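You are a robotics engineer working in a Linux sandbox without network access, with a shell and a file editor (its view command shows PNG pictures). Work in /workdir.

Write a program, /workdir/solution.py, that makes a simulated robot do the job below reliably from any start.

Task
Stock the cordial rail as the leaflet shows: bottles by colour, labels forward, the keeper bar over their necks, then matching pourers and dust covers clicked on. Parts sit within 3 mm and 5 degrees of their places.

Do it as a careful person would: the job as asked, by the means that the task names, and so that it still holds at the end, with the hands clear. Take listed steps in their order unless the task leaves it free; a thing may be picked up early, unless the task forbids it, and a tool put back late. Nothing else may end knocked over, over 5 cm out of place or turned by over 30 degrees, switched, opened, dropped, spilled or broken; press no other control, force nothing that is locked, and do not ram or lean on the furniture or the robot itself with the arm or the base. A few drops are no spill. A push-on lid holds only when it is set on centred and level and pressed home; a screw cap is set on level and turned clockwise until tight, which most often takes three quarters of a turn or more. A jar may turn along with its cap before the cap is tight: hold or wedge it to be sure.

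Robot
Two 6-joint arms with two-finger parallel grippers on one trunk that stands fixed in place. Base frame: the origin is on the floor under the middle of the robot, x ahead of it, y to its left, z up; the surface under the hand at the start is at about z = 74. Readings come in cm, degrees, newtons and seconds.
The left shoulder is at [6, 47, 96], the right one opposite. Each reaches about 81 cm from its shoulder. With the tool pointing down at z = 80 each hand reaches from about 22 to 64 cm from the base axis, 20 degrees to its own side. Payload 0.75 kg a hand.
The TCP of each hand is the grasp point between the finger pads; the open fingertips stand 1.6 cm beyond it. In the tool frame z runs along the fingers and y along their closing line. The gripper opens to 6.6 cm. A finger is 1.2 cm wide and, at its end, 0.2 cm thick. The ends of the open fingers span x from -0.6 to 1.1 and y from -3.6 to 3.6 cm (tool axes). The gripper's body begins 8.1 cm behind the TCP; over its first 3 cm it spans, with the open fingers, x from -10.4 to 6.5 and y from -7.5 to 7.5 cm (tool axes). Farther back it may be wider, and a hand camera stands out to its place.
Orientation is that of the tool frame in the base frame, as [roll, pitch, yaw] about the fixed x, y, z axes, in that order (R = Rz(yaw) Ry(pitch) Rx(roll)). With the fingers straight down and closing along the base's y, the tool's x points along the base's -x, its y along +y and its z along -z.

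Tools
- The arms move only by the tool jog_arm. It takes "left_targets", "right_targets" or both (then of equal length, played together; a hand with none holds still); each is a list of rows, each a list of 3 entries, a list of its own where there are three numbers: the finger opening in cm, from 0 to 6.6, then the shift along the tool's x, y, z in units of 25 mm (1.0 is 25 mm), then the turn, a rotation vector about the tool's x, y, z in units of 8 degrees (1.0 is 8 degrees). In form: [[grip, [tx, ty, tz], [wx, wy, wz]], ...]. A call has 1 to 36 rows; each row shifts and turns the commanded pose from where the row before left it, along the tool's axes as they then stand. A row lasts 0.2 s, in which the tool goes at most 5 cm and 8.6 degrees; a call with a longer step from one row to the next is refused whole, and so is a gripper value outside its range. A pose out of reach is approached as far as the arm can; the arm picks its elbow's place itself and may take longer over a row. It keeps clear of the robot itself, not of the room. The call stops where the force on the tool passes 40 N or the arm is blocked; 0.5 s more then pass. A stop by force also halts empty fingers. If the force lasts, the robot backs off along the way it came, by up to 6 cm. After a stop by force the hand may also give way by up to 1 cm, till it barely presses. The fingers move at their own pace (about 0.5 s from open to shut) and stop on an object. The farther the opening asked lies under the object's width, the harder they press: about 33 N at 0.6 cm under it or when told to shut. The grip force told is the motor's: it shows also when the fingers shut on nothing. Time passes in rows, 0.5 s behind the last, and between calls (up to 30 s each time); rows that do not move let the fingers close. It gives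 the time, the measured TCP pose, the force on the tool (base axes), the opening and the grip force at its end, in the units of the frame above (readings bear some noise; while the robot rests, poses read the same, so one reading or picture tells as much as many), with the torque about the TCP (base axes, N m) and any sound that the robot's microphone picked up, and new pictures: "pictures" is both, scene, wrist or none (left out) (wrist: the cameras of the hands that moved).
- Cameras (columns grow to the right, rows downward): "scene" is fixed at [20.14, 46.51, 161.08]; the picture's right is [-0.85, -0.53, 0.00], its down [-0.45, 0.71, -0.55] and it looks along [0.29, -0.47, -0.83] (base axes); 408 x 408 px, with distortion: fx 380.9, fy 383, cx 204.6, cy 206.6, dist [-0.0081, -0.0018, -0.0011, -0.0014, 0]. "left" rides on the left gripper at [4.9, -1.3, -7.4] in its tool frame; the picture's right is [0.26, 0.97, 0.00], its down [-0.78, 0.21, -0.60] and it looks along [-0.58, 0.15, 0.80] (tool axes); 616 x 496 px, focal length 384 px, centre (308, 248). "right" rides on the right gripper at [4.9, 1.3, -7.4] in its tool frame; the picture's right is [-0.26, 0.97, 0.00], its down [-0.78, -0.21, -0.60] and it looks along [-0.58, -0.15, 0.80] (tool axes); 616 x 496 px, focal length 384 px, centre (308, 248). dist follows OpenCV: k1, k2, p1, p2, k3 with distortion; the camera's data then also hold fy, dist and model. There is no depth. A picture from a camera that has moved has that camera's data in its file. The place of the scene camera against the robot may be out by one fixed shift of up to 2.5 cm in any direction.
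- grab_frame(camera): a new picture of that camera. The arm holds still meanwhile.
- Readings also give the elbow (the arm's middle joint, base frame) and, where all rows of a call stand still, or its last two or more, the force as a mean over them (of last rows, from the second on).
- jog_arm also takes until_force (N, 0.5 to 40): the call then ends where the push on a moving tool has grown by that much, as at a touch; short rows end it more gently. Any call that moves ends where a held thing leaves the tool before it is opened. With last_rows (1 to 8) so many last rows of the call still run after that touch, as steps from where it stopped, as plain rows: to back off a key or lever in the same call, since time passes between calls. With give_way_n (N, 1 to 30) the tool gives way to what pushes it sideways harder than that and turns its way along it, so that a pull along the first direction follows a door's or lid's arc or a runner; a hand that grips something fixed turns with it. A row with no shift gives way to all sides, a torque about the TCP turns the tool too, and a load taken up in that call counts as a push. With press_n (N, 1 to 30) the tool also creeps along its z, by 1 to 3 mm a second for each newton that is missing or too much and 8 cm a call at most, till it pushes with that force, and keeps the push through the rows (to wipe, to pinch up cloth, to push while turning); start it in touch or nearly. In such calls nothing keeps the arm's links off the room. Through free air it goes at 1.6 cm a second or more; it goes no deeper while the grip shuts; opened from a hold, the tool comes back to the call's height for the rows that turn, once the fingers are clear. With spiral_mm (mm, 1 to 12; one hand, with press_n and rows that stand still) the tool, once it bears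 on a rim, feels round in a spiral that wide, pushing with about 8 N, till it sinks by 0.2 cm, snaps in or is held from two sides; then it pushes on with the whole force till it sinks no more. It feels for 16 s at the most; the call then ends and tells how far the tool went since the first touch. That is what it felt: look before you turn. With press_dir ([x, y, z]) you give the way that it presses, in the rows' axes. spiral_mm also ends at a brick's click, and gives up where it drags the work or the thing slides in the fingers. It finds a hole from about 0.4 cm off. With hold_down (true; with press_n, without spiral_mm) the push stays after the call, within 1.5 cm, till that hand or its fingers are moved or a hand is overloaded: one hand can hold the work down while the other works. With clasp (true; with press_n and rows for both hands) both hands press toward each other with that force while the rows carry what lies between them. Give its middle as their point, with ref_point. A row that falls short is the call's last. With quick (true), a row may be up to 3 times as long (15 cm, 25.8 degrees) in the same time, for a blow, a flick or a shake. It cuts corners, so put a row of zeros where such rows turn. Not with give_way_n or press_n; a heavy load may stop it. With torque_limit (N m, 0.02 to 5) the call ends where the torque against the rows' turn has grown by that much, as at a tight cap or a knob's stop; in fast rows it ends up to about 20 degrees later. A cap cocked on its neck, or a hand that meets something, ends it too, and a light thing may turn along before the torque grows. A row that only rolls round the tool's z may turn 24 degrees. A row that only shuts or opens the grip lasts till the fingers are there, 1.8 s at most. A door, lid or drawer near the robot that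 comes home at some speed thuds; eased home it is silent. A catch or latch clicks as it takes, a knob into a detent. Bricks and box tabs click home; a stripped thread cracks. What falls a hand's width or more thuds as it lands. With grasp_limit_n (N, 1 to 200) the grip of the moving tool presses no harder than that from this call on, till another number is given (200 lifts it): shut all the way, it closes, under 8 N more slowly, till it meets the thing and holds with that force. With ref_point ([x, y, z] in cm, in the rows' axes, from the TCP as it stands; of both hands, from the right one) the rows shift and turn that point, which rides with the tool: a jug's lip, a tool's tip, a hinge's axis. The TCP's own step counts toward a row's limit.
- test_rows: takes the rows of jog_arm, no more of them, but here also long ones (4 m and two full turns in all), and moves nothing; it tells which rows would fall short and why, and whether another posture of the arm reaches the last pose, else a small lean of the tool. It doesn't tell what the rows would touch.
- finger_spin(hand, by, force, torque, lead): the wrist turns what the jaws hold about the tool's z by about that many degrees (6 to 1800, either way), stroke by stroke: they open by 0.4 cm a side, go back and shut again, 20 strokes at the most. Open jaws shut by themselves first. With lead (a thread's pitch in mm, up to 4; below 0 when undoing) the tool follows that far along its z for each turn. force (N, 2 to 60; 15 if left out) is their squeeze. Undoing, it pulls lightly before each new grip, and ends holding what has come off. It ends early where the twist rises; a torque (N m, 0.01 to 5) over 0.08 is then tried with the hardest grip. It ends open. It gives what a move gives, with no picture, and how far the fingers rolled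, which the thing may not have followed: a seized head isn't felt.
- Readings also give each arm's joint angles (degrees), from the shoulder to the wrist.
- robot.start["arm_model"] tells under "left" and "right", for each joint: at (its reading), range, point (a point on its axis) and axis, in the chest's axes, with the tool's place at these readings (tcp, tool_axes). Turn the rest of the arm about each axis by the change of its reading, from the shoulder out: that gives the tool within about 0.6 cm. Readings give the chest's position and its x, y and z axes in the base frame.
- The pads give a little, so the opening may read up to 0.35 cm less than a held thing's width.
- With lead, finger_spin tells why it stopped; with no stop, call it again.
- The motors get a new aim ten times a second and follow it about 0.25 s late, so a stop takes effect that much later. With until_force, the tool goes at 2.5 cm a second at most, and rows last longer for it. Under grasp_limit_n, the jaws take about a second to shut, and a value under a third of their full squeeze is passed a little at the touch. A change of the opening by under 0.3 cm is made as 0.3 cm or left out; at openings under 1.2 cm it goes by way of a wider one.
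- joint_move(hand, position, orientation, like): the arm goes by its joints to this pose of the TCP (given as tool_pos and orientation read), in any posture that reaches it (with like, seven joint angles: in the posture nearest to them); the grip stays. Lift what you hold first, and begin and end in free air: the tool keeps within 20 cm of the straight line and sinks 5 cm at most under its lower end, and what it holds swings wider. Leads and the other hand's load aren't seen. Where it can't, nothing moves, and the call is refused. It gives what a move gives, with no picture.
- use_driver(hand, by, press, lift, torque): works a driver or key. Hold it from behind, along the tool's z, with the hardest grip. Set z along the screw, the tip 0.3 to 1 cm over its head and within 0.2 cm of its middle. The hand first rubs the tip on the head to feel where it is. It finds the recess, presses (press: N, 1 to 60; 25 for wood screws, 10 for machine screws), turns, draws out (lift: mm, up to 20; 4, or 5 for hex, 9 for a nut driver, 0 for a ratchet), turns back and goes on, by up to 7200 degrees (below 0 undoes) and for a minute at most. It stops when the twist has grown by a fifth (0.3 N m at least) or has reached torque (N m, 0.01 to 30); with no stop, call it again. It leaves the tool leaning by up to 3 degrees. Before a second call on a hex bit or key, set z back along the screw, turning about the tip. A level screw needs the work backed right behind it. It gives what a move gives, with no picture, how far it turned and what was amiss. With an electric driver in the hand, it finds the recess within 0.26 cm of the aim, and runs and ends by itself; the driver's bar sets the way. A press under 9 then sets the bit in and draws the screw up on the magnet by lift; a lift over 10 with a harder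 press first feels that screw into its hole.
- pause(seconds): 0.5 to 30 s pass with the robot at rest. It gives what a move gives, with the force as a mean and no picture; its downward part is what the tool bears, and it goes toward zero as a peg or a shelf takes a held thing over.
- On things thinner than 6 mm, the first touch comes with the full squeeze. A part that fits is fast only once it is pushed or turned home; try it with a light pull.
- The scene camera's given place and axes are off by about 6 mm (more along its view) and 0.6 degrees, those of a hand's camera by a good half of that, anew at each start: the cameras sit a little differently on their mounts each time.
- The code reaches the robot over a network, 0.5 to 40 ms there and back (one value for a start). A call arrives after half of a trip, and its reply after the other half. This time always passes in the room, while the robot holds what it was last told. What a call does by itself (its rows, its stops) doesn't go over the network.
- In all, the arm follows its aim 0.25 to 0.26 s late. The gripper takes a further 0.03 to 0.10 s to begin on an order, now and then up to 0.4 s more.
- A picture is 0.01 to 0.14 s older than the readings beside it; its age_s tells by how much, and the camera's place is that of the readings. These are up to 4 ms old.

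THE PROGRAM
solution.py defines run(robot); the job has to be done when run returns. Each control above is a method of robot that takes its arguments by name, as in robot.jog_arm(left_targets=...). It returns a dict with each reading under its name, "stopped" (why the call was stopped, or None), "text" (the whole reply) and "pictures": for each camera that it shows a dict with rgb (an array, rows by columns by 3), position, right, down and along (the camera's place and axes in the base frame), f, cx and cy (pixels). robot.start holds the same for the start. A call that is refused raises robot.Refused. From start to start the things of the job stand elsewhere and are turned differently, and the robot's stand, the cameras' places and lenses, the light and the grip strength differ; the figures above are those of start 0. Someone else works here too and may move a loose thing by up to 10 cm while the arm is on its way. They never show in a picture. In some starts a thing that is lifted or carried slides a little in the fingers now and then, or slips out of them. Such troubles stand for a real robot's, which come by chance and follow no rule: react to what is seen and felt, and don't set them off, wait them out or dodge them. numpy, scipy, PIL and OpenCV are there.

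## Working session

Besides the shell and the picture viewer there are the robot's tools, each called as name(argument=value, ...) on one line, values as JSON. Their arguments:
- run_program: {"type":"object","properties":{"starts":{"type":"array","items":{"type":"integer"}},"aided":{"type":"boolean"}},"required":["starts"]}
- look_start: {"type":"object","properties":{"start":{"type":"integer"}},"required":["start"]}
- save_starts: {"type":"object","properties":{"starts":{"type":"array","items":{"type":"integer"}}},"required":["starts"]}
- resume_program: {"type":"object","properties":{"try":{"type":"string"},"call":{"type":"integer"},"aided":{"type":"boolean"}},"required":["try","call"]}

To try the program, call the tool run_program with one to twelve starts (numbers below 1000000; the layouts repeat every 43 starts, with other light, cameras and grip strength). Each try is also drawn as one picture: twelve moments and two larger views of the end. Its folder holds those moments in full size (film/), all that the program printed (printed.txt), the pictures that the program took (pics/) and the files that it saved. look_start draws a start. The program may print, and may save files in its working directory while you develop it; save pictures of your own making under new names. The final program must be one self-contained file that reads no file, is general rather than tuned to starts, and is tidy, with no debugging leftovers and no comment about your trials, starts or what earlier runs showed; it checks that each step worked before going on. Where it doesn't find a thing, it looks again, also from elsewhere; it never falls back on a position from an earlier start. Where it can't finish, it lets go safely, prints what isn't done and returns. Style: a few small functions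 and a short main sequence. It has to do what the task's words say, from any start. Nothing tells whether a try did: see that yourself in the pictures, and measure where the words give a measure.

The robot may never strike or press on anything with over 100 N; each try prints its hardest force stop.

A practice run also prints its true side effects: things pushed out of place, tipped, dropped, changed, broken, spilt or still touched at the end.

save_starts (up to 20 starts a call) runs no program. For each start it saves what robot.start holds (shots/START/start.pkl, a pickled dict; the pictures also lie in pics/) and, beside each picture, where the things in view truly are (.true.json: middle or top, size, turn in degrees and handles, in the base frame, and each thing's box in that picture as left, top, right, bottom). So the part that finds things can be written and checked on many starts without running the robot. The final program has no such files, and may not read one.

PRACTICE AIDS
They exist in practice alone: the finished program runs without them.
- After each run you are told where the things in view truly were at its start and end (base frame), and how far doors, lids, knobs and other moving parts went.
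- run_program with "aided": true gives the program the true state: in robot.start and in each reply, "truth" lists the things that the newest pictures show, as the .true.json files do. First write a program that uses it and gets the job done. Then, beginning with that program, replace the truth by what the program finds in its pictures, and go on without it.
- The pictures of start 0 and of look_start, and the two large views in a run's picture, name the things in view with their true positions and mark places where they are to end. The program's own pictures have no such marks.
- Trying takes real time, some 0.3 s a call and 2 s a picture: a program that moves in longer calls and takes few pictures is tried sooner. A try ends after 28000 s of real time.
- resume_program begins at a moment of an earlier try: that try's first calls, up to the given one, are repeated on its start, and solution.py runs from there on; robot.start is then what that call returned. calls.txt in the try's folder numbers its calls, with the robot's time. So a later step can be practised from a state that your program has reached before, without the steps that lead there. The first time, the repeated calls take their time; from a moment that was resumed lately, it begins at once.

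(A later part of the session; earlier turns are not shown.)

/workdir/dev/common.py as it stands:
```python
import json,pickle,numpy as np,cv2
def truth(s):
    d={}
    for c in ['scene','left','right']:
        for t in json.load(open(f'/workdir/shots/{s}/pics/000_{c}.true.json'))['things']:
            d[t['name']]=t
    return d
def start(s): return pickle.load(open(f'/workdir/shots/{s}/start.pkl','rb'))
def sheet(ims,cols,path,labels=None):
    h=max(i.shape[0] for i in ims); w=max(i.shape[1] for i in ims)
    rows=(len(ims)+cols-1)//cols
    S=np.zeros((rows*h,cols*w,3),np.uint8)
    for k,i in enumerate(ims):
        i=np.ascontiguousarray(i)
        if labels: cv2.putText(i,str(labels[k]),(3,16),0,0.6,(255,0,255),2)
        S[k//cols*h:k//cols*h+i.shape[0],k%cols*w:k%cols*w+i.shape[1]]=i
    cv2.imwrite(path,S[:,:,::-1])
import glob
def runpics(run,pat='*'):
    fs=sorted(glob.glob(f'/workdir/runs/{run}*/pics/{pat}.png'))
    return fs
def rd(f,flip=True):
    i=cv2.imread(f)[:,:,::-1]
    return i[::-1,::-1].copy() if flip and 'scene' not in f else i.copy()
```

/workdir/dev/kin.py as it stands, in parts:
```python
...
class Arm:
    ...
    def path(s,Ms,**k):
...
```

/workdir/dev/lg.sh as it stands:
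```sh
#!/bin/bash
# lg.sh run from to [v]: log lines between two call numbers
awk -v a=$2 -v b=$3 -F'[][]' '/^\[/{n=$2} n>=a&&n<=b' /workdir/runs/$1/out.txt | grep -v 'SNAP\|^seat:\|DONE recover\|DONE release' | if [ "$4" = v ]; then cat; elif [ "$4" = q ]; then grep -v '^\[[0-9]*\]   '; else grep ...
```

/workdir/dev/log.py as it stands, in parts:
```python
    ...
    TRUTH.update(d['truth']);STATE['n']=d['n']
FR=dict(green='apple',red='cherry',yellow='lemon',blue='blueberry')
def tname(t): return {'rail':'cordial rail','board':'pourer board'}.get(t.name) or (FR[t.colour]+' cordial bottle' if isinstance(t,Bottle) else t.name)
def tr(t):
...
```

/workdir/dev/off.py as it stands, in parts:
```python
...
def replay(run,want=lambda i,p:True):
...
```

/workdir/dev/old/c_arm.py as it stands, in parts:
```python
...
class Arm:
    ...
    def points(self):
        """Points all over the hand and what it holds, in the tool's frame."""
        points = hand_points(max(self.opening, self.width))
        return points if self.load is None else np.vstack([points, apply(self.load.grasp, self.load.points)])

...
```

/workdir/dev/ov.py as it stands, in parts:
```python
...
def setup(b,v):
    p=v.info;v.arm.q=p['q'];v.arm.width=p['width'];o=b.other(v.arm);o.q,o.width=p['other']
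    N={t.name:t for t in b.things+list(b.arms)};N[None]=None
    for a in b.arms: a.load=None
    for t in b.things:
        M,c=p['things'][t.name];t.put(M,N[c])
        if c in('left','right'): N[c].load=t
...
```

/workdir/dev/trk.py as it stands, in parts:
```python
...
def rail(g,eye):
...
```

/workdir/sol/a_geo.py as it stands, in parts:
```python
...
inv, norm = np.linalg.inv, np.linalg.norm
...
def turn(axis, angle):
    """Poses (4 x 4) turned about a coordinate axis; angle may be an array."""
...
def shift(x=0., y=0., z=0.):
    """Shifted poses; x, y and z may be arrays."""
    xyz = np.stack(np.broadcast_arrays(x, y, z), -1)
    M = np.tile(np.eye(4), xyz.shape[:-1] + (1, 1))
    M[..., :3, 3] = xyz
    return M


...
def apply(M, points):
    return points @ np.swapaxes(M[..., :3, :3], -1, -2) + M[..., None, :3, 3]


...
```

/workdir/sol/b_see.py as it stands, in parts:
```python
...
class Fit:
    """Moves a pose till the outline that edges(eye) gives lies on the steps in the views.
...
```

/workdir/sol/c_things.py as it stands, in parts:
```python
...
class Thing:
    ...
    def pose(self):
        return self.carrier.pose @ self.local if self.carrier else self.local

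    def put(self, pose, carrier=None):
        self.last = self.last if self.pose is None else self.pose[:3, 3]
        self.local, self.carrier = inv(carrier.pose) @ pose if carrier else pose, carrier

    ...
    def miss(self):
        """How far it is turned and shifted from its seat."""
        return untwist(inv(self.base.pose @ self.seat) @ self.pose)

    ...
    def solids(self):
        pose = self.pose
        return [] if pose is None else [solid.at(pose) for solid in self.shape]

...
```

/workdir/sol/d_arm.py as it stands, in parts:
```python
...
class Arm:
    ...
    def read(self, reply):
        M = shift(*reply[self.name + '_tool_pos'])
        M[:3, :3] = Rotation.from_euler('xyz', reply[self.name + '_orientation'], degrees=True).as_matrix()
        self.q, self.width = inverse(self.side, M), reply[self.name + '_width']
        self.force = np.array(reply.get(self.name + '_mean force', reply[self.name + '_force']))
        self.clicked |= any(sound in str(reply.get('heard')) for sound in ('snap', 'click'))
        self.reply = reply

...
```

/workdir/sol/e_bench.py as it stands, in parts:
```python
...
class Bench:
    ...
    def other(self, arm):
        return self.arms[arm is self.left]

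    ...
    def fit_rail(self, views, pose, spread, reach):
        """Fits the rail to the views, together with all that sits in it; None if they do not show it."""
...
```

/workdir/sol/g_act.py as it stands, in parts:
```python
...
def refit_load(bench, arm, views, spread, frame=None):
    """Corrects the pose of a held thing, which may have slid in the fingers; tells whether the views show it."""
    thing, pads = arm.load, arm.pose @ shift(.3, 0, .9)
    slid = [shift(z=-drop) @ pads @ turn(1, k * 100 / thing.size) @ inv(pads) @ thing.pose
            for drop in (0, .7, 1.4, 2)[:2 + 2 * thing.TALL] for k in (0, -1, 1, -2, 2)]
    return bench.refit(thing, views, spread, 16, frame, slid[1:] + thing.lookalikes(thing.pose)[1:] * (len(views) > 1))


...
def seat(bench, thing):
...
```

```bash
cd /workdir; for r in 037_start3:900:1000 037_start4:1080:1180; do IFS=: read a b c <<< $r; echo == $a; W=200 bash dev/lg.sh $a $b $c v | grep -v ' slide 1 moved.*w [0-9.]* miss [^s]*$' | cut -c1-200 | head -70; done
```

```text
== 037_start3
[902] right line_up 4 moved [-0.23 0.07 -0.5] F [1. -0. 3.] w 3.1 miss [-0.14 -0.06 0.13] [-0.04 0.07 -0.04] 
[904] right grip 1 moved [-0.09 0.05 -0.05] F [1. -0. 4.] w 1.37 miss [-0.13 0.26 0.08] [-0.2 0.05 -0.04] 
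[910] fit green dust cover 37 0.93 turn [0.98 1.14 0.01] move [-0.03 0.11 -0.] pic 147
[910] DONE pick green dust cover [34.21 -27.83 80.52] yaw -134.9 tilt 4.4 truth ([34.4, -27.9, 80.5], -90.0, 1) t 1862
[913] right line_up 2 moved [0.04 0.1 -0.24] F [1. 1. 2.] w 1.37 miss [0.47 -0.46 -0.22] [0.04 0.01 0.01] seat [0.47 -0.46 -0.22] [0.06 0.03 4.4]
[913] DONE carry green dust cover [52.19 -4.27 96.49] yaw 110.8 tilt 0.5 truth ([52.4, -4.1, 96.5], 156.0, 4) t 1869
[914] left grip 1 moved [0.05 0.12 0.44] F [-0. -0. -1.] w 6.59 miss [-0.22 -0.6 0.38] [0.05 0.12 0.44] 
[918] anchor 277 0.69 [0.31 0.24 -0.09 0.01 -0.07 -0.07] cam [28.41 -4.81 105.89]
[918] anchor 162 0.88 [-0.07 0.71 0.19 -0.14 0.04 0.02] cam [51.89 17.12 103.32]
[918] fit green dust cover 72 0.81 turn [-0.84 2.86 0.] move [-0.3 -0.08 -0.37] pic 149
[924] right line_up 6 moved [0.1 0.02 -0.14] F [1. 0. 4.] w 1.37 miss [-0.05 0.08 -0.07] [-0.02 -0.01 0.07] seat [-0.05 0.08 -0.07] [-0.02 -0.02 3.87]
[924] DONE aim green dust cover [52.13 -4.3 95.96] yaw 110.9 tilt 0.3 truth ([52.5, -4.1, 96.3], 156.0, 3) t 1894
[925] right slide 1 moved [0.02 0.01 -0.25] F [1. 1. 3.] w 1.37 miss [-0.05 0.07 -0.1] [-0. 0. 0.06] seat [-0.05 0.07 -0.1] [-0.01 -0. 3.62]
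[926] right slide 1 moved [0.05 0.02 -0.18] F [1. 0. 1.] w 1.37 miss [0.02 0.01 -0.13] [0.04 0.02 0.12] seat [0.02 0.01 -0.13] [0.04 0.03 3.44]
[927] right slide 1 moved [-0.02 0.03 -0.31] F [0. 1. 3.] w 1.37 miss [0.01 0.01 -0.16] [0.02 0.06 0.05] seat [0.01 0.01 -0.16] [0.02 0.06 3.13]
[928] right slide 1 moved [0. 0.01 -0.11] F [2. 1. 4.] w 1.37 miss [0.02 0. -0.07] [0.02 0.06 0.18] seat [0.02 0. -0.07] [0.02 0.07 3.02]
[929] right slide 1 moved [0.01 0.08 -0.03] F [2. 1. 5.] w 1.37 miss [0.23 -0.07 0.07] [0.03 0.14 0.39] seat [0.23 -0.07 0.07] [0.03 0.16 2.99]
[930] right slide 1 moved [0.04 0.04 -0.] F [1. 0. 6.] w 1.37 miss [0.38 -0.2 0.05] [0.07 0.18 0.63] seat [0.38 -0.2 0.05] [0.09 0.2 2.99]
[931] right slide 1 moved [0.1 0.12 -0.01] F [4. 5. 9.] w 1.37 miss [0.84 -0.6 0.1] [0.17 0.3 0.86] seat [0.84 -0.6 0.1] [0.2 0.35 2.97]
[931] right sink 7 moved [0.19 0.31 -0.89] F [4. 5. 9.] w 1.37 miss [0.84 -0.6 0.1] [0.17 0.3 0.86] seat [0.84 -0.6 0.1] [0.2 0.35 2.97]
[932] right wiggle 1 moved [-0.01 -0.07 -0.07] F [-3. -3. 3.] w 1.37 miss [0.52 -0.65 0.03] [0.16 0.23 0.79] seat [0.52 -0.65 0.03] [0.19 0.26 2.91]
[933] right wiggle 1 moved [-0.02 -0.04 -0.] F [-7. -6. 2.] w 1.37 miss [0.76 -0.54 -0.01] [0.14 0.19 0.79] seat [0.76 -0.54 -0.01] [0.17 0.23 2.9]
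[934] right wiggle 1 moved [0. 0.05 0.01] F [-7. -7. 0.] w 1.37 miss [0.47 -0.4 -0.03] [0.14 0.24 0.8] seat [0.47 -0.4 -0.03] [0.16 0.27 2.91]
[935] right wiggle 1 moved [-0.03 -0.05 -0.01] F [-5. -5. 2.] w 1.37 miss [0.42 -0.58 -0.17] [0.11 0.2 0.79] seat [0.42 -0.58 -0.17] [0.14 0.22 2.91]
[935] FAIL insert the green dust cover did not go in
[936] right slide 1 moved [0.06 0.05 0.75] F [-2. -3. -4.] w 1.37 miss [-0.04 -0.05 0.04] [0.06 0.05 0.45] seat [0.38 -0.63 -0.13] [0.21 0.27 3.65]
[937] right slide 1 moved [-0.02 0. 0.09] F [4. 2. -2.] w 1.37 miss [-0.12 0.01 0.06] [0.04 0.05 0.14] seat [0.3 -0.57 -0.11] [0.18 0.27 3.74]
[938] right slide 1 moved [-0.01 -0.02 0.23] F [2. 0. -3.] w 1.37 miss [0.03 -0.12 0.06] [0.03 0.03 -0.13] seat [0.46 -0.7 -0.11] [0.18 0.26 3.97]
[939] right slide 1 moved [-0.14 -0.07 0.75] F [0. -1. -5.] w 1.37 miss [0.01 0.34 -0.2] [-0.12 -0.04 -0.18] seat [0.43 -0.24 -0.37] [0.01 0.18 4.73]
[942] fit green dust cover NONE 20 0.4 pic 150
[942] ROUTE green dust cover 1.1 right w 1.5 0.0 3.1 tilt 34 cam under at [0.15 -0.37 3.12] -> tilt 33 cam under at [0.15 -0.37 3.12] cpu 0.1
[946] right line_up 2 moved [0.12 -0.38 -0.71] F [1. 1. 2.] w 1.37 miss [0.29 -0.13 -0.21] [0.06 -0.17 -0.01] seat [0.29 -0.13 -0.21] [0.07 -0.15 4.38]
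[946] DONE carry green dust cover [52.21 -4.45 96.47] yaw 113.0 tilt 0.2 truth ([52.7, -4.2, 96.9], 159.0, 8) t 1947
[950] anchor 274 0.77 [-0.31 -0.07 0.03 0.08 0.02 0.13] cam [30.4 2.21 104.12]
[950] anchor 122 0.79 [0.04 0.65 0.09 -0.06 0.03 0.1] cam [53.78 15.45 103.27]
[950] fit green dust cover 63 0.75 turn [-3.27 3.69 -0.01] move [-0.03 0.05 0.1] pic 152
[956] right line_up 6 moved [-0.15 -0.08 -0.62] F [1. 1. 3.] w 1.37 miss [0.05 0.07 0.26] [0.07 -0.02 0.05] seat [0.05 0.07 0.26] [0.07 -0.02 3.85]
[960] anchor 119 0.77 [-0.09 0.62 0.09 -0.05 -0.01 0.07] cam [53.82 15.5 103.27]
[960] anchor 276 0.77 [-0.42 0.08 -0.17 0.02 0.04 0.16] cam [30.33 1.98 104.4]
[960] fit green dust cover 71 0.88 turn [-1.1 0.95 -0.] move [-0.05 -0. 0.08] pic 154
[970] right line_up 10 moved [-0.01 0.02 -0.11] F [2. 1. 3.] w 1.37 miss [0.03 -0.03 0.04] [0.07 0.05 0.01] seat [0.03 -0.03 0.04] [0.07 0.05 3.81]
[970] DONE aim green dust cover [52.22 -4.23 95.9] yaw 113.3 tilt 0.3 truth ([52.5, -4.2, 96.2], 159.0, 3) t 1986
[971] right slide 1 moved [-0.09 -0.09 -0.42] F [2. 0. 2.] w 1.37 miss [-0.14 0.09 0.] [-0.03 -0.03 -0.17] seat [-0.14 0.09 0.] [-0.03 -0.04 3.39]
[972] right slide 1 moved [0.01 0.1 0.01] F [-1. 1. 3.] w 1.37 miss [0.03 -0.04 0.19] [-0.02 0.06 0.09] seat [0.03 -0.04 0.19] [-0.02 0.07 3.4]
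[973] right slide 1 moved [-0.03 -0.04 -0.28] F [1. 0. 3.] w 1.37 miss [0.02 -0.04 0.16] [-0.05 0.03 0.04] seat [0.02 -0.04 0.16] [-0.05 0.03 3.12]
[974] right slide 1 moved [-0.05 -0.05 -0.33] F [1. 2. 3.] w 1.37 miss [0.01 -0.05 0.11] [-0.1 -0.02 -0.05] seat [0.01 -0.05 0.11] [-0.1 -0.02 2.79]
[975] right slide 1 moved [0.01 0. -0.22] F [0. 2. 3.] w 1.37 miss [0.01 -0.05 0.09] [-0.1 -0.02 -0.03] seat [0.01 -0.05 0.09] [-0.1 -0.02 2.57]
[976] right slide 1 moved [0.03 -0. -0.17] F [1. 1. 2.] w 1.37 miss [0.01 -0.06 0.07] [-0.06 -0.02 0.04] seat [0.01 -0.06 0.07] [-0.06 -0.02 2.4]
[977] right slide 1 moved [0.02 0.02 -0.19] F [0. 2. 2.] w 1.37 miss [0. -0.06 0.06] [-0.04 -0.01 0.09] seat [0. -0.06 0.06] [-0.04 -0.01 2.21]
[978] right slide 1 moved [0.03 0.02 -0.22] F [1. 1. 3.] w 1.37 miss [-0. -0.06 0.04] [-0.01 0.02 0.11] seat [-0. -0.06 0.04] [-0.01 0.02 1.99]
[979] right slide 1 moved [0.01 -0.01 -0.27] F [1. 1. 3.] w 1.37 miss [-0.01 -0.07 0.01] [-0.01 0.01 0.08] seat [-0.01 -0.07 0.01] [-0. 0.01 1.72]
[980] right slide 1 moved [-0.03 -0.04 -0.25] F [1. 1. 3.] w 1.37 miss [-0.02 -0.07 -0.02] [-0.04 -0.03 0.07] seat [-0.02 -0.07 -0.02] [-0.04 -0.03 1.47]
[981] right slide 1 moved [0.03 0.02 -0.26] F [0. 1. 3.] w 1.37 miss [-0.02 -0.07 -0.04] [-0.01 -0. 0.05] seat [-0.02 -0.07 -0.04] [-0.01 -0.01 1.21]
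[982] right slide 1 moved [-0.13 0.07 -0.27] F [1. 0. 2.] w 1.37 miss [-0.02 0.22 0.36] [-0.14 0.06 0.02] seat [-0.02 0.22 0.36] [-0.15 0.06 0.95]
[983] right slide 1 moved [0.08 0.02 -0.26] F [0. 1. 2.] w 1.37 miss [-0.03 0.21 0.23] [-0.07 0.08 0.] seat [-0.03 0.21 0.23] [-0.08 0.08 0.68]
[984] right slide 1 moved [-0.05 -0.03 -0.25] F [1. 0. 3.] w 1.37 miss [-0.04 0.21 0.2] [-0.12 0.06 -0.01] seat [-0.04 0.21 0.2] [-0.13 0.05 0.43]
[985] right slide 1 moved [0.01 -0. -0.19] F [-0. 0. 4.] w 1.37 miss [0.01 0.26 0.26] [-0.11 0.05 0.05] seat [0.01 0.26 0.26] [-0.12 0.06 0.25]
[985] right sink 15 moved [-0.18 0. -3.57] F [-0. 0. 4.] w 1.37 miss [0.01 0.26 0.26] [-0.11 0.05 0.05] seat [0.01 0.26 0.26] [-0.12 0.06 0.25]
[985] DONE insert green dust cover [52.04 -4.23 92.33] yaw 113.5 tilt 0.3 truth ([52.4, -4.2, 92.6], 159.0, 3) t 2000
[988] !! None ['heard: snap']
[988] right press 3 moved [0.1 -0.07 -0.5] F [-3. -4. 15.] w 1.37 miss [0.04 0.32 -0.03] [-0.01 -0.02 -0.45] seat [0.04 0.32 -0.03] [-0.02 -0.02 -0.25]
[990] right grip 1 moved [0.04 0.04 0.08] F [-4. -3. -1.] w 3.17 miss [-0.09 0.37 -0.06] [-0.01 -0.06 0.1] 
[993] DONE fasten green dust cover [52.15 -4.28 92.08] yaw 113.2 tilt 0.3 truth ([52.4, -4.4, 92.1], 159.0, 0) t 2012
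[995] right grip 1 moved [-0.06 -0.11 0.05] F [6. 7. -0.] w 6.59 miss [0.09 -0.11 0.15] [-0.03 -0. 0.13] 
[999] fit red dust cover 124 0.81 turn [-0.03 -0.04 -0.03] move [-0.01 0. 0.] pic 156
[999] fit red dust cover 124 0.81 turn [0. 0. 0.] move [0. -0. 0.] pic 156
[999] DONE locate red dust cover [56.33 -27.85 75.67] yaw 149.0 tilt 94.4 truth ([56.6, -27.6, 75.5], 51.0, 93) t 2024
[999] ROUTE red dust cover 4.5 right w 1.42 3.02 3.02 tilt 1 cam over at [-1.14 -0.02 1.74] -> tilt 95 cam over at [-1.14 -0.02 1.74] cpu 1.4
[1000] right grip 1 moved [0.05 0. 0.07] F [7. 4. -3.] w 2.99 miss [0.03 -0.44 -0.14] [0.05 0. 0.07] 
== 037_start4
[1081] left line_up 4 moved [1.24 -1. -1.3] F [-2. 3. -2.] w 2.6 miss [-0.37 -0.1 0.09] [0.12 0.08 -0.] 
[1082] fit red dust cover 61 0.97 turn [-0.11 -0.95 0.25] move [-0.04 0.05 0.13] pic 163
[1084] left line_up 2 moved [-0.04 -0.32 -0.3] F [-4. 6. -3.] w 2.6 miss [0.22 -0.03 -0.11] [-0.08 -0.01 0.04] 
[1086] left grip 1 moved [0.04 -0.03 0.02] F [-5. 7. -1.] w 1.16 miss [0.28 -0.07 -0.05] [0.01 -0.06 -0.04] 
[1088] right grip 1 moved [0. -0. -0.] F [1. 0. 0.] w 2.76 miss [0.34 -0.35 0.15] [-0.08 0.02 0.38] 
[1093] fit red dust cover 44 0.94 turn [-0.32 -0.26 -0.02] move [-0.18 0.11 0.28] pic 164
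[1093] DONE hand_over red dust cover [39.73 -1.06 111.11] yaw 115.1 tilt 11.5 truth ([40.1, -1.2, 111.0], -43.0, 9) t 2088
[1096] left line_up 2 moved [-0.01 0.45 -0.79] F [1. 1. 2.] w 1.16 miss [-0.16 -0.08 0.4] [0.04 0.19 -0.08] seat [-0.16 -0.08 0.4] [0.04 0.18 4.32]
[1096] DONE carry red dust cover [50.57 16. 96.43] yaw 152.8 tilt 1.5 truth ([50.9, 16.0, 96.3], -5.0, 3) t 2093
[1097] right grip 1 moved [-0.08 -0.1 -0.04] F [4. 1. 2.] w 6.56 miss [-0.02 0.1 -0.6] [-0.08 -0.1 -0.04] 
[1102] anchor 460 0.67 [-0.14 0.02 -0.18 -0.07 -0.11 -0.04] cam [31.71 8.6 103.26]
[1102] anchor 418 0.64 [-0.28 -0.18 -0.29 -0.02 0.08 0.04] cam [58.16 -0.72 105.42]
[1102] fit red dust cover 90 0.89 turn [0.52 2.18 -0.04] move [-0.34 -0.1 -0.24] pic 166
[1112] left line_up 10 moved [0.09 -0.06 -0.31] F [-1. 2. 1.] w 1.16 miss [0.19 0.14 0.15] [-0.05 -0.01 -0.03] seat [0.19 0.14 0.15] [-0.06 0. 3.77]
[1112] DONE aim red dust cover [50.48 15.81 95.88] yaw 152.6 tilt 1.1 truth ([51.1, 15.9, 96.0], -6.0, 2) t 2135
[1113] left slide 1 moved [0.04 -0.06 -0.16] F [1. -1. 4.] w 1.16 miss [0.27 0.14 0.11] [-0.01 -0.07 0.05] seat [0.27 0.14 0.11] [-0.02 -0.05 3.61]
[1114] left slide 1 moved [-0.03 0.03 -0.21] F [1. 0. 3.] w 1.16 miss [0.28 0.14 0.21] [-0.04 -0.04 0.08] seat [0.28 0.14 0.21] [-0.05 -0.02 3.4]
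[1115] left slide 1 moved [0.01 -0.03 -0.12] F [1. 0. 3.] w 1.16 miss [0.2 0.03 0.15] [-0.02 -0.07 0.2] seat [0.2 0.03 0.15] [-0.03 -0.05 3.28]
[1116] left slide 1 moved [0.1 -0.08 -0.] F [2. -1. 6.] w 1.16 miss [0.07 -0.39 -0.06] [0.08 -0.14 0.44] seat [0.07 -0.39 -0.06] [0.11 -0.14 3.28]
[1116] left sink 4 moved [0.13 -0.13 -0.49] F [2. -1. 6.] w 1.16 miss [0.07 -0.39 -0.06] [0.08 -0.14 0.44] seat [0.07 -0.39 -0.06] [0.11 -0.14 3.28]
[1117] left wiggle 1 moved [-0.02 0.1 -0.] F [4. -6. 2.] w 1.16 miss [-0.32 -0.52 0.15] [0.06 -0.04 0.44] seat [-0.32 -0.52 0.15] [0.1 -0.07 3.28]
[1118] left wiggle 1 moved [0.01 0.03 0.] F [5. -6. 2.] w 1.16 miss [-0.24 -0.52 0.21] [0.07 -0.01 0.44] seat [-0.24 -0.52 0.21] [0.11 -0.03 3.28]
[1119] left wiggle 1 moved [-0.13 -0.08 -0.] F [4. -4. 2.] w 1.16 miss [-0.33 -0.42 -0.05] [-0.06 -0.1 0.44] seat [-0.33 -0.42 -0.05] [-0.03 -0.12 3.28]
[1120] left wiggle 1 moved [0.07 0. 0.01] F [5. -6. 2.] w 1.16 miss [-0.24 -0.51 0.01] [0.01 -0.09 0.45] seat [-0.24 -0.51 0.01] [0.05 -0.11 3.29]
[1120] FAIL insert the red dust cover did not go in
[1121] left slide 1 moved [-0.01 0.09 0.19] F [-0. -1. -1.] w 1.16 miss [0.07 0.1 0.36] [-0.01 0.09 -0.11] seat [-0.17 -0.41 0.37] [0.03 -0.02 3.49]
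[1122] left slide 1 moved [0.1 -0.01 0.46] F [1. -2. 0.] w 1.16 miss [0.08 -0.09 0.26] [0.09 0.08 -0.05] seat [-0.16 -0.6 0.26] [0.14 -0.03 3.94]
[1123] left slide 1 moved [-0.05 0.01 0.63] F [1. -1. 1.] w 1.16 miss [0.07 0.03 0.25] [0.03 0.08 0.08] seat [-0.17 -0.49 0.26] [0.08 -0.03 4.57]
[1124] left slide 1 moved [-0.06 -0.11 0.77] F [1. -1. -0.] w 1.16 miss [-0.03 0.15 -0.32] [-0.03 -0.03 0.04] seat [-0.27 -0.36 -0.31] [0.01 -0.14 5.34]
[1132] left line_up 4 moved [0.03 -0.19 -0.86] F [-1. 4. 4.] w 1.16 miss [0.12 -0.24 0.19] [0.07 -0.09 0.1] 
[1138] left sink 6 moved [-0.05 -0.2 -1.12] F [-2. 4. 5.] w 1.16 miss [-0.1 -0.19 -0.41] [0.02 -0.29 0.28] 
[1140] left grip 1 moved [-0.01 0. -0.] F [1. -2. -0.] w 2.54 miss [0. 0. 0.] [-0. -0.01 -0.] 
[1143] DONE put_down red dust cover [35.68 11.85 75.53] yaw 104.3 tilt 66.0 truth ([36.4, 10.6, 74.7], 135.0, 93) t 2204
[1148] fit yellow dust cover 143 0.92 turn [0.01 -0.13 -0.04] move [-0. -0. 0.] pic 168
[1148] fit yellow dust cover 141 0.9 turn [0.01 -0.1 -0.06] move [-0. -0. 0.01] pic 168
[1148] DONE locate yellow dust cover [40.59 -17.86 75.43] yaw 6.6 tilt 95.2 truth ([40.8, -18.0, 75.5], 102.0, 93) t 2214
[1148] ROUTE yellow dust cover 10.6 right w 1.5 2.0 2.7 tilt 7 cam over at [-1.08 0.13 1.49] -> tilt 24 cam under at [0.2 -0.03 4.33] PASSED cpu 1.3
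[1149] right grip 1 moved [-0.04 0.01 -0.02] F [-8. -5. 1.] w 1.97 miss [-0.04 0.13 0.14] [-0.04 0.01 -0.02] 
[1151] fit yellow dust cover 72 0.99 turn [0.07 -1.43 0.13] move [-0.07 0.03 0.01] pic 169
[1155] right line_up 4 moved [0.03 0.16 -1.85] F [-4. -3. 2.] w 1.97 miss [0.07 -0.27 0.3] [-0.01 0.04 0.05] 
[1156] fit yellow dust cover 76 0.97 turn [0.03 -0.29 -0.15] move [-0. 0.01 0.08] pic 170
[1158] right line_up 2 moved [0.07 0.05 -0.48] F [-4. -4. 2.] w 1.97 miss [0.16 -0.27 -0.25] [0.05 0. 0.09] 
[1160] right grip 1 moved [0.08 0.08 -0.05] F [-7. -6. 8.] w 1.34 miss [0.26 -0.36 -0.15] [0.1 0.07 0.39] 
[1166] fit yellow dust cover 30 0.97 turn [-0.14 2.65 0.92] move [0.06 0.07 -0.05] pic 171
[1166] DONE pick yellow dust cover [40.39 -17.49 79.01] yaw 14.5 tilt 94.2 truth ([40.7, -17.7, 79.0], 101.0, 92) t 2235
[1168] fit yellow dust cover 30 1.0 turn [1.06 0.59 -0.32] move [-0. -0.02 -0.01] pic 172
[1169] left grip 1 moved [-0.18 0.14 -0.06] F [1. -1. 0.] w 2.54 miss [-0.11 0.1 0.08] [-0.18 0.14 -0.06] 
[1171] fit yellow dust cover 55 0.95 turn [-0.57 -0.26 0.27] move [0.11 -0.19 0.09] pic 173
[1175] left line_up 4 moved [-0.34 -1.11 -1.95] F [0. -0. 2.] w 2.54 miss [-0.05 0.09 -0.03] [-0.06 0.11 -0.14] 
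[1176] fit yellow dust cover 54 0.9 turn [0.16 -0.23 0.03] move [0.05 0.01 0.08] pic 174
[1178] left line_up 2 moved [0.07 -0.45 -0.32] F [0. -0. 3.] w 2.54 miss [-0. -0.06 -0.1] [0.01 0.01 -0.05] 
[1180] left grip 1 moved [0.01 -0.07 -0.17] F [1. -1. 4.] w 1.1 miss [-0.09 -0.11 -0.1] [0.03 -0.08 -0.1] 
```

```bash
cd /workdir; cat dev/ov.py dev/mv.py dev/off.py; nproc; ls runs | tail -14; ls runs/037_start7 | head -20; du -sh runs
```

```text
# usage: ov.py run [indices...]  -> /tmp/ov.png with overlays of the believed poses at each picture
exec(open('/workdir/dev/off.py').read())
def setup(b,v):
    p=v.info;v.arm.q=p['q'];v.arm.width=p['width'];o=b.other(v.arm);o.q,o.width=p['other']
    N={t.name:t for t in b.things+list(b.arms)};N[None]=None
    for a in b.arms: a.load=None
    for t in b.things:
        M,c=p['things'][t.name];t.put(M,N[c])
        if c in('left','right'): N[c].load=t
def final(run):
    b,d,V=replay(run);N={t.name:t for t in b.things+list(b.arms)};N[None]=None;b.limits=LIMITS
    for a in b.arms: a.read(d['calls'][-1][2]);a.opening=a.width
    for t in b.things:
        M,c=d['things'][t.name];t.put(M,N[c])
        if c in('left','right'): N[c].load=t
    return b,d,V
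if __name__=='__main__':
    idx=[int(i) for i in sys.argv[2:] if i!='raw'];b,d,V=replay(sys.argv[1],lambda i,p:i in idx);ims=[]
    for i in idx:
        v=V[i];setup(b,v);ims.append(overlay(v,[] if 'raw' in sys.argv else [t for t in b.things if t.pose is not None and (inv(v.camera)@t.pose)[2,3]>1]))
    sheet(ims,min(len(ims),2 if len(ims)<5 else 3),'/tmp/ov.png',[f'{i} {V[i].tag}' for i in idx])
# usage: mv.py name run:idx ...  -> crops round the named thing with overlay (thing chosen by load or name substring)
exec(open('/workdir/dev/ov.py').read().split("if __name__")[0])
ims=[];lab=[];half=float(os.environ.get('H',8));size=int(os.environ.get('S',380))
for a in sys.argv[1:]:
    run,idx,name=a.split(':');idx=[int(i) for i in idx.split(',')];b,d,V=replay(run if '_' in run else f'*{run}',lambda i,p:i in idx)
    for i in idx:
        v=V[i];setup(b,v);t=next(x for x in b.things if all(w in x.name for w in name.split('-')))
        if os.environ.get('FIX'):
            f=b.fit_rail([v],b.rail.pose,[.5,.5,1,.4,.4,.3],16)
            if f: v.fix=b.rail.pose@inv(f.pose)
        M=inv(v.camera)@t.pose;E=t.edges(inv(M)[:3,3]);s=v.sees(apply(t.pose,E[:,:3]),b.solids(t));u=project(M,E[:,:3])
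        ims.append(crop(v,apply(t.pose,t.points).mean(0),half,size,[] if os.environ.get('RAW') else [(u[s],(255,0,255)),(u[~s],(0,255,255))]));lab.append(f'{run[-7:]} {i}')
sheet(ims,min(len(ims),1540//size),'/tmp/ov.png',lab)
import glob,pickle,sys,os
sys.path.insert(0,'/workdir/dev')
for f in sorted(glob.glob('/workdir/sol/[a-y]_*.py')): exec(compile(open(f).read(),f,'exec'))
from common import sheet,truth,start
np.set_printoptions(precision=2,suppress=True,linewidth=200)
class Rob: start=start(0)
def load(run):
    d=pickle.load(open(glob.glob(f'/workdir/runs/{run}/log.pkl')[0],'rb'));A={h:Arm(Rob,h) for h in('left','right')};V=[]
    for a,e in zip(A.values(),d['errors']): a.set_errors(e)
    for p in d['pics']:
        a=A[p['h']];a.q=p['q'];a.width=p['width'];rgb=p['rgb'] if p['rgb'].ndim==3 else cv2.imdecode(p['rgb'],1);v=View(a,rgb);v.rgb=rgb;v.tag=p['tag'];v.truth=p.get('truth');v.info=p;V.append(v)
    return d,V
def gauge(d,V):
    t=V[-1].truth['cordial rail'];M=shift(*t['centre'][:2],74)@turn(2,t['yaw']);R=d['rail']
    if R[:3,0]@M[:3,0]<0: M=M@turn(2,180)
    return shift(*(R[:3,3]-M[:3,3]))
def crop(v,P,half,size,draw=None):
    u=project(inv(v.camera),np.array([P]))[0];h=half*384/norm(v.camera[:3,3]-P);s=size/2/h
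    A=np.array([[-s,0,size/2+s*u[0]],[0,-s,size/2+s*u[1]]]);im=cv2.warpAffine(v.rgb,A,(size,size),flags=cv2.INTER_CUBIC)
    for pts,col in draw or []:
        for p in pts@A[:,:2].T+A[:,2]: cv2.circle(im,(int(p[0]*16),int(p[1]*16)),16,col,-1,cv2.LINE_AA,4)
    return im
def replay(run,want=lambda i,p:True):
    p=glob.glob(f'/workdir/runs/{run}')[0];d=pickle.load(open(p+'/log.pkl','rb'));b=Bench(Rob);V=[]
    for a,e in zip(b.arms,d['errors']): a.set_errors(e)
    files=sorted((f for f in glob.glob(p+'/pics/*.png') if not os.path.basename(f).startswith('000')),key=lambda f:int(os.path.basename(f).split('_')[0]))
    files=files[len(files)-len(d['pics']):]
    for i,(f,p) in enumerate(zip(files,d['pics'])):
        if not want(i,p): V.append(None);continue
        a=getattr(b,p['h']);a.q=p['q'];a.width=p['width'];o=b.other(a);o.q,o.width=p['other'];rgb=cv2.imread(f)[:,:,::-1].copy()
        v=View(a,rgb,o.solids());v.rgb=rgb;v.tag=p['tag'];v.truth=p['truth'];v.info=p;V.append(v)
    return b,d,V
def overlay(v,things,img=None):
    im=(v.rgb if img is None else img).copy()
    for t in things:
        M=inv(v.camera)@t.pose;E=t.edges(inv(M)[:3,3]);E=E[v.sees(apply(t.pose,E[:,:3]))]
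        for p in project(M,E[:,:3]): cv2.circle(im,(int(p[0]*16),int(p[1]*16)),12,(255,0,255),-1,cv2.LINE_AA,4)
    return im[::-1,::-1].copy()
2
036_start13
036_start24
037_start1
037_start10
037_start13
037_start2
037_start24
037_start3
037_start4
037_start5
037_start6
037_start7
037_start8
037_start9
calls.txt
film
film.png
log.pkl
out.txt
pics
printed.txt
snap_1011.pkl
snap_1034.pkl
snap_1050.pkl
snap_1073.pkl
snap_1079.pkl
snap_1083.pkl
snap_1087.pkl
snap_1092.pkl
snap_1096.pkl
snap_1100.pkl
snap_113.pkl
snap_140.pkl
snap_165.pkl
2.2G	runs
```

```bash
cd /workdir; cat > dev/aimev.py <<'EOF'
# evaluates the aim measurement against truth
exec(open('/workdir/dev/ov.py').read().split("if __name__")[0])
def pairs(pattern):
    for p in sorted(glob.glob('/workdir/runs/'+pattern)):
        run=os.path.basename(p);b,d,V=replay(run,lambda i,p:p['tag']=='aim');i=0
        while i<len(V)-1:
            if V[i] is not None and V[i+1] is not None and V[i+1].info['call']-V[i].info['call']<=3:
                setup(b,V[i]);setup(b,V[i+1]);arm=b.other(V[i].arm)
                if arm.load:
                    t=arm.load
                    # seat twin as planned: nearest twin to the held pose
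                    if isinstance(t,(Pourer,Cover)): t.seat=shift(*t.seat[:3,3]);t.seat=t.seat@turn(2,t.miss[2])
                    if isinstance(t,Bar): t.seat=shift(z=12.8);t.seat=t.seat@turn(2,180*(abs(t.miss[2])>90))
                    yield run,i,b,arm,[V[i],V[i+1]]
                i+=2
            else: i+=1
FR=dict(green='apple',red='cherry',yellow='lemon',blue='blueberry')
def tname(t): return {'rail':'cordial rail','board':'pourer board'}.get(t.name) or (FR[t.colour]+' cordial bottle' if isinstance(t,Bottle) else t.name)
def err(b,t,v):
    c=apply(t.pose,(t.points.min(0)+t.points.max(0))[None]/2)[0];T=v.truth
    S=t.base.pose@t.seat;s=S[:3,3].copy();s[2]=0
    if isinstance(t,(Pourer,Cover)): ts=np.array(T[tname(t.base)]['centre'])[:2]
    else: ts=np.array(T['cordial rail']['centre'])[:2]+(s-b.rail.pose[:3,3])[:2]
    tc=np.array(T[tname(t)]['centre'])
    return np.r_[(c-s)[:2]-(tc[:2]-ts),c[2]-tc[2]]
def tilt(t): return np.degrees(np.arccos(min(1,t.pose[2,2])))
if __name__=='__main__':
    import collections;R=collections.defaultdict(list)
    for run,i,b,arm,views in pairs(sys.argv[1]):
        t=arm.load;L=t.local.copy();e0=err(b,t,views[1])
        fits=[b.fit_rail([v],b.rail.pose,[.5,.5,1,.4,.4,.3],16) for v in views]
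        for v,f in zip(views,fits): v.fix=b.rail.pose@inv(f.pose) if f else np.eye(4)
        ok=refit_load(b,arm,views,[3,3,.1 if t.TALL else 1,.4,.4,.4]);e1=err(b,t,views[1])
        print(run,i,t.name,'hand',e0,'now',e1,ok,'tilt',round(tilt(t),1),views[1].truth[tname(t)]['tilt'])
        R[type(t).__name__].append(np.r_[e0,e1])
    for k,v in R.items(): v=np.array(v);print(k,len(v),'mean',v.mean(0),'sd',v.std(0))
EOF
time python3 dev/aimev.py '037_*' > /tmp/aimev.txt; grep -v '^037' /tmp/aimev.txt; grep 'cover' /tmp/aimev.txt | cut -c5-150
```

```text
Bottle 66 mean [ 0.06 -0.05  0.46  0.04 -0.04  0.17] sd [0.11 0.1  0.32 0.09 0.09 0.12]
Bar 12 mean [ 0.03 -0.01  0.29 -0.02 -0.02  0.16] sd [0.22 0.12 0.11 0.18 0.1  0.2 ]
Pourer 46 mean [0.04 0.06 0.27 0.02 0.03 0.07] sd [0.16 0.12 0.17 0.11 0.12 0.09]
Cover 55 mean [ 0.03 -0.01  0.14 -0.03 -0.03  0.06] sd [0.18 0.18 0.28 0.1  0.12 0.1 ]
start13 182 red dust cover hand [-0.24  0.03  0.25] now [-0.09  0.02  0.07] True tilt 3.4 3
start13 184 red dust cover hand [ 0.02 -0.09 -0.26] now [-0.02 -0.06  0.01] True tilt 0.3 1
start13 191 yellow dust cover hand [-0.2  -0.03  0.2 ] now [-0.11 -0.02  0.08] True tilt 1.6 2
start13 202 blue dust cover hand [0.01 0.05 0.14] now [-0.    0.22 -0.01] True tilt 6.3 6
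start13 204 blue dust cover hand [-0.04  0.13 -0.05] now [-0.02  0.03  0.08] True tilt 0.6 1
start2 152 green dust cover hand [ 0.11 -0.15 -0.17] now [-0.08 -0.03 -0.  ] True tilt 3.3 3
start2 163 red dust cover hand [-0.02  0.09  0.69] now [ 0.07 -0.1  -0.13] True tilt 1.1 1
start2 170 yellow dust cover hand [ 0.11 -0.35 -0.27] now [ 0.02 -0.07 -0.07] True tilt 3.5 3
start2 181 blue dust cover hand [-0.07  0.2   0.44] now [-0.    0.12 -0.08] True tilt 4.6 5
start2 183 blue dust cover hand [-0.03  0.05 -0.17] now [0.06 0.05 0.09] True tilt 2.6 0
start24 131 green dust cover hand [ 0.28 -0.24  0.22] now [-0.08 -0.12  0.05] True tilt 1.9 2
start24 138 red dust cover hand [-0.11  0.21  0.24] now [0.04 0.01 0.04] True tilt 4.2 5
start24 140 red dust cover hand [ 0.02 -0.09 -0.06] now [-0.03 -0.02 -0.02] True tilt 1.2 2
start24 147 yellow dust cover hand [ 0.08  0.34 -0.28] now [ 0.02  0.06 -0.08] True tilt 0.5 2
start24 154 blue dust cover hand [-0.25  0.06  0.38] now [-0.05 -0.08  0.04] True tilt 1.4 1
start3 148 green dust cover hand [ 0.24 -0.18  0.49] now [ 0.04 -0.23  0.11] True tilt 2.4 5
start3 151 green dust cover hand [-0.14 -0.35 -0.13] now [-0.03 -0.18 -0.04] True tilt 4.8 8
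start3 153 green dust cover hand [ 0.07 -0.21 -0.07] now [ 0.06 -0.17  0.01] True tilt 1.6 4
start3 160 red dust cover hand [ 0.26  0.08 -0.12] now [ 0.09 -0.08  0.02] True tilt 3.0 2
start3 167 yellow dust cover hand [ 0.22 -0.01 -0.12] now [0.02 0.07 0.09] True tilt 2.5 3
start3 178 blue dust cover hand [-0.12 -0.19  0.43] now [ 0.04 -0.01 -0.03] True tilt 2.3 3
start4 144 green dust cover hand [0.43 0.1  0.07] now [0.01 0.03 0.05] True tilt 0.8 2
start4 146 green dust cover hand [-0.05 -0.    0.01] now [0.02 0.1  0.07] True tilt 0.9 1
start4 153 red dust cover hand [ 0.32 -0.18 -0.13] now [-0.08 -0.27 -0.07] True tilt 2.7 2
start4 165 red dust cover hand [ 0.12 -0.17  0.53] now [-0.14 -0.29  0.29] True tilt 1.7 3
start4 176 yellow dust cover hand [0.31 0.01 0.34] now [-0.03 -0.06  0.2 ] True tilt 1.7 2
start4 183 blue dust cover hand [0.23 0.09 0.5 ] now [0.   0.03 0.22] True tilt 1.3 2
start4 190 red dust cover hand [ 0.28 -0.38  0.3 ] now [-0.14 -0.32  0.06] True tilt 8.0 8
start4 192 red dust cover hand [-0.16 -0.34 -0.04] now [-0.06 -0.28  0.1 ] True tilt 1.5 1
start5 135 green dust cover hand [-0.24  0.39  0.24] now [-0.01 -0.03  0.04] True tilt 0.6 1
start5 137 green dust cover hand [ 0.09 -0.13 -0.02] now [ 0.1  -0.06  0.11] True tilt 0.2 1
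start5 144 red dust cover hand [ 0.03 -0.07  0.16] now [ 0.04 -0.03  0.16] True tilt 2.6 2
start5 151 yellow dust cover hand [-0.49 -0.43 -0.61] now [ 0.1  -0.09 -0.08] True tilt 1.6 1
start5 153 yellow dust cover hand [ 0.12 -0.09  0.39] now [ 0.05 -0.05  0.11] True tilt 0.7 1
start5 165 blue dust cover hand [0.08 0.09 0.93] now [ 0.03 -0.02  0.13] True tilt 8.7 9
start5 167 blue dust cover hand [-0.04 -0.08 -0.04] now [0.08 0.02 0.03] True tilt 1.4 1
start6 144 green dust cover hand [0.22 0.28 0.23] now [ 0.04  0.07 -0.1 ] True tilt 3.1 4
start6 156 red dust cover hand [0.04 0.17 0.36] now [-0.16 -0.06  0.24] True tilt 2.4 4
start6 167 yellow dust cover hand [0.04 0.11 0.37] now [-0.04 -0.04  0.18] True tilt 2.3 2
start6 174 blue dust cover hand [0.1  0.17 0.43] now [-0.05  0.05  0.21] True tilt 6.1 7
start6 176 blue dust cover hand [ 0.02 -0.07  0.12] now [-0.02 -0.02  0.24] True tilt 1.1 1
start7 125 green dust cover hand [-0.08  0.08 -0.15] now [-0.16  0.02 -0.02] True tilt 0.6 1
start7 132 red dust cover hand [-0.15  0.23  0.29] now [-0.38  0.22  0.2 ] True tilt 2.9 3
start7 135 red dust cover hand [-0.16  0.2   0.18] now [-0.42  0.22  0.04] True tilt 1.3 2
start7 150 yellow dust cover hand [ 0.25 -0.1   0.33] now [-0.13 -0.05  0.14] True tilt 3.2 4
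start7 157 blue dust cover hand [0.15 0.11 0.12] now [0.   0.09 0.08] True tilt 1.8 2
start8 151 green dust cover hand [-0.19  0.03 -0.26] now [-0.03 -0.11 -0.03] True tilt 1.5 1
start8 158 red dust cover hand [-0.21 -0.19  0.47] now [-0.1  -0.21  0.06] True tilt 5.3 6
start8 160 red dust cover hand [-0.07 -0.19 -0.1 ] now [-0.06 -0.21 -0.02] True tilt 1.7 1
start8 167 yellow dust cover hand [-0.06  0.11  0.14] now [-0.11  0.01  0.16] True tilt 1.3 1
start8 174 blue dust cover hand [ 0.15  0.2  -0.19] now [ 0.11  0.02 -0.07] True tilt 0.6 1
start9 141 green dust cover hand [0.22 0.16 0.38] now [-0.03 -0.    0.1 ] True tilt 2.3 2
start9 148 red dust cover hand [0.05 0.06 0.39] now [0.05 0.07 0.08] True tilt 1.9 2
start9 155 yellow dust cover hand [0.03 0.01 0.08] now [0.07 0.04 0.08] True tilt 1.5 2
start9 166 blue dust cover hand [ 0.07 -0.03  0.06] now [ 0.03 -0.03  0.06] True tilt 2.7 3
real	2m48.430s
user	2m46.887s
sys	0m0.869s
```

```bash
cd /workdir; python3 - <<'EOF'
s=open('dev/aimev.py').read()
s=s.replace("""                if arm.load:
""","""                for t in b.things[2:]:
                    if t.carrier is t.base: t.put(t.base.pose@shift(*t.seat[:3,3]),t.base)
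                if arm.load:
""")
s=s.replace("""        print(run,i,t.name,'hand',e0,'now',e1,ok,""","""        t.local=L.copy();S=t.base.pose@t.seat;P=(S@shift(z=t.DEPTH))[:3,3];cnt=[]
        for v in views:
            if isinstance(t,(Pourer,Cover)):
                base=t.base
                def edges(eye):
                    E=base.edges(eye)
                    return E[E[:,2]>12] if isinstance(base,Bottle) else E
                f=Fit([v],edges,base.pose,[.01,.01,.01,.2,.2,.2],5,b.solids(base,t))
                v.fix=base.pose@inv(f.pose)@v.fix;cnt.append((f.count,round(f.share,2)))
        refit_load(b,arm,views,[3,3,.1 if t.TALL else 1,.4,.4,.4]);e2=err(b,t,views[1])
        print(run,i,t.name,'hand',e0,'now',e1,'local',e2,cnt,ok,""")
s=s.replace("np.r_[e0,e1]","np.r_[e0,e1,e2]").replace("t=arm.load;L=t.local.copy();","t=arm.load;L=t.local.copy()\n        if t.level: continue\n        ")
open('dev/aimev.py','w').write(s)
EOF
time python3 dev/aimev.py '037_*' > /tmp/aimev.txt; grep -v '^037' /tmp/aimev.txt; grep 'cover' /tmp/aimev.txt | cut -c5-170 | sed 's/dust cover//; s/hand.*now//' | awk 'NR%2'
```

```text
Pourer 46 mean [ 0.    0.    0.27  0.01 -0.    0.11  0.02 -0.01  0.12] sd [0.18 0.11 0.17 0.14 0.12 0.1  0.13 0.1  0.1 ]
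Cover 55 mean [-0.01 -0.01  0.14  0.   -0.    0.12 -0.   -0.01  0.13] sd [0.17 0.15 0.28 0.07 0.09 0.1  0.1  0.1  0.13]
start13 182 red   [-0.07 -0.02  0.08] local [-0.06 -0.03  0.11] [(72, 0.84), (78, 0.91)] True tilt 3.4 3
start13 191 yellow   [-0.   -0.03  0.12] local [-0.04  0.04  0.14] [(69, 0.8), (73, 0.85)] True tilt 2.5 2
start13 204 blue   [-0.08  0.12  0.07] local [-0.02  0.03  0.09] [(72, 0.84), (67, 0.85)] True tilt 0.5 1
start2 163 red   [ 0.06 -0.1   0.3 ] local [ 0.03 -0.01  0.1 ] [(49, 0.86), (75, 0.87)] True tilt 1.1 1
start2 181 blue   [ 0.   -0.02  0.01] local [-0.01  0.07  0.1 ] [(75, 0.87), (82, 0.95)] True tilt 4.9 5
start24 131 green   [-0.07 -0.17  0.09] local [-0.08 -0.16  0.14] [(76, 0.88), (72, 0.84)] True tilt 1.6 2
start24 140 red   [-0.05  0.02  0.25] local [-0.04  0.03  0.28] [(78, 0.91), (70, 0.81)] True tilt 1.1 2
start24 154 blue   [ 0.02 -0.17  0.11] local [-0.03 -0.13  0.16] [(71, 0.83), (71, 0.83)] True tilt 1.4 1
start3 151 green   [-0.01  0.03  0.21] local [-0.02 -0.03  0.15] [(75, 0.87), (71, 0.88)] True tilt 5.5 8
start3 160 red   [ 0.12 -0.03  0.08] local [ 0.13 -0.01  0.07] [(80, 0.93), (72, 0.84)] True tilt 2.6 2
start3 178 blue   [0.05 0.   0.25] local [0.04 0.01 0.26] [(63, 0.89), (78, 0.91)] True tilt 3.0 3
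start4 146 green   [0.04 0.11 0.07] local [0.06 0.13 0.1 ] [(81, 0.94), (71, 0.86)] True tilt 0.4 1
start4 165 red   [0.04 0.06 0.28] local [-0.01  0.06  0.33] [(83, 0.97), (80, 0.93)] True tilt 2.3 3
start4 183 blue   [0.01 0.02 0.16] local [0.05 0.04 0.18] [(69, 0.8), (71, 0.92)] True tilt 2.8 2
start4 192 red   [ 0.15 -0.01  0.09] local [ 0.15 -0.03  0.03] [(81, 0.94), (74, 0.86)] True tilt 1.0 1
start5 137 green   [ 0.1  -0.11  0.27] local [ 0.12 -0.07  0.27] [(70, 0.81), (75, 0.9)] True tilt 0.2 1
start5 151 yellow   [ 0.06 -0.21 -0.02] local [-0.58 -0.52 -0.61] [(79, 0.92), (69, 0.83)] True tilt 0.1 1
start5 165 blue   [0.02 0.18 0.06] local [0.05 0.06 0.22] [(73, 0.85), (75, 0.87)] True tilt 7.6 9
start6 144 green   [-0.15 -0.08  0.42] local [-0.04 -0.    0.24] [(76, 0.88), (75, 0.87)] True tilt 3.4 4
start6 167 yellow   [-0.03 -0.02  0.23] local [-0.03  0.01  0.22] [(64, 0.74), (72, 0.84)] True tilt 1.7 2
start6 176 blue   [-0.07 -0.01  0.28] local [-0.02 -0.03  0.07] [(81, 0.94), (75, 0.88)] True tilt 1.2 1
start7 132 red   [-0.06  0.03  0.2 ] local [-0.09  0.09  0.24] [(71, 0.83), (79, 0.92)] True tilt 2.9 3
start7 150 yellow   [-0.08  0.03  0.11] local [-0.08 -0.02  0.14] [(68, 0.79), (79, 0.92)] True tilt 2.7 4
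start8 151 green   [-0.08 -0.04 -0.04] local [-0.09 -0.06  0.02] [(81, 0.94), (80, 0.93)] True tilt 1.2 1
start8 160 red   [-0.03 -0.08  0.09] local [-0.03 -0.1   0.14] [(66, 0.87), (75, 0.87)] True tilt 1.4 1
start8 174 blue   [ 0.1  -0.   -0.04] local [0.07 0.01 0.05] [(62, 0.87), (78, 0.91)] True tilt 1.2 1
start9 148 red   [0.05 0.11 0.07] local [0.02 0.08 0.08] [(74, 0.86), (80, 0.93)] True tilt 1.8 2
start9 166 blue   [ 0.02 -0.05  0.08] local [ 0.01 -0.05  0.08] [(65, 0.89), (75, 0.87)] True tilt 2.2 3
real	2m21.370s
user	2m20.600s
sys	0m0.614s
```

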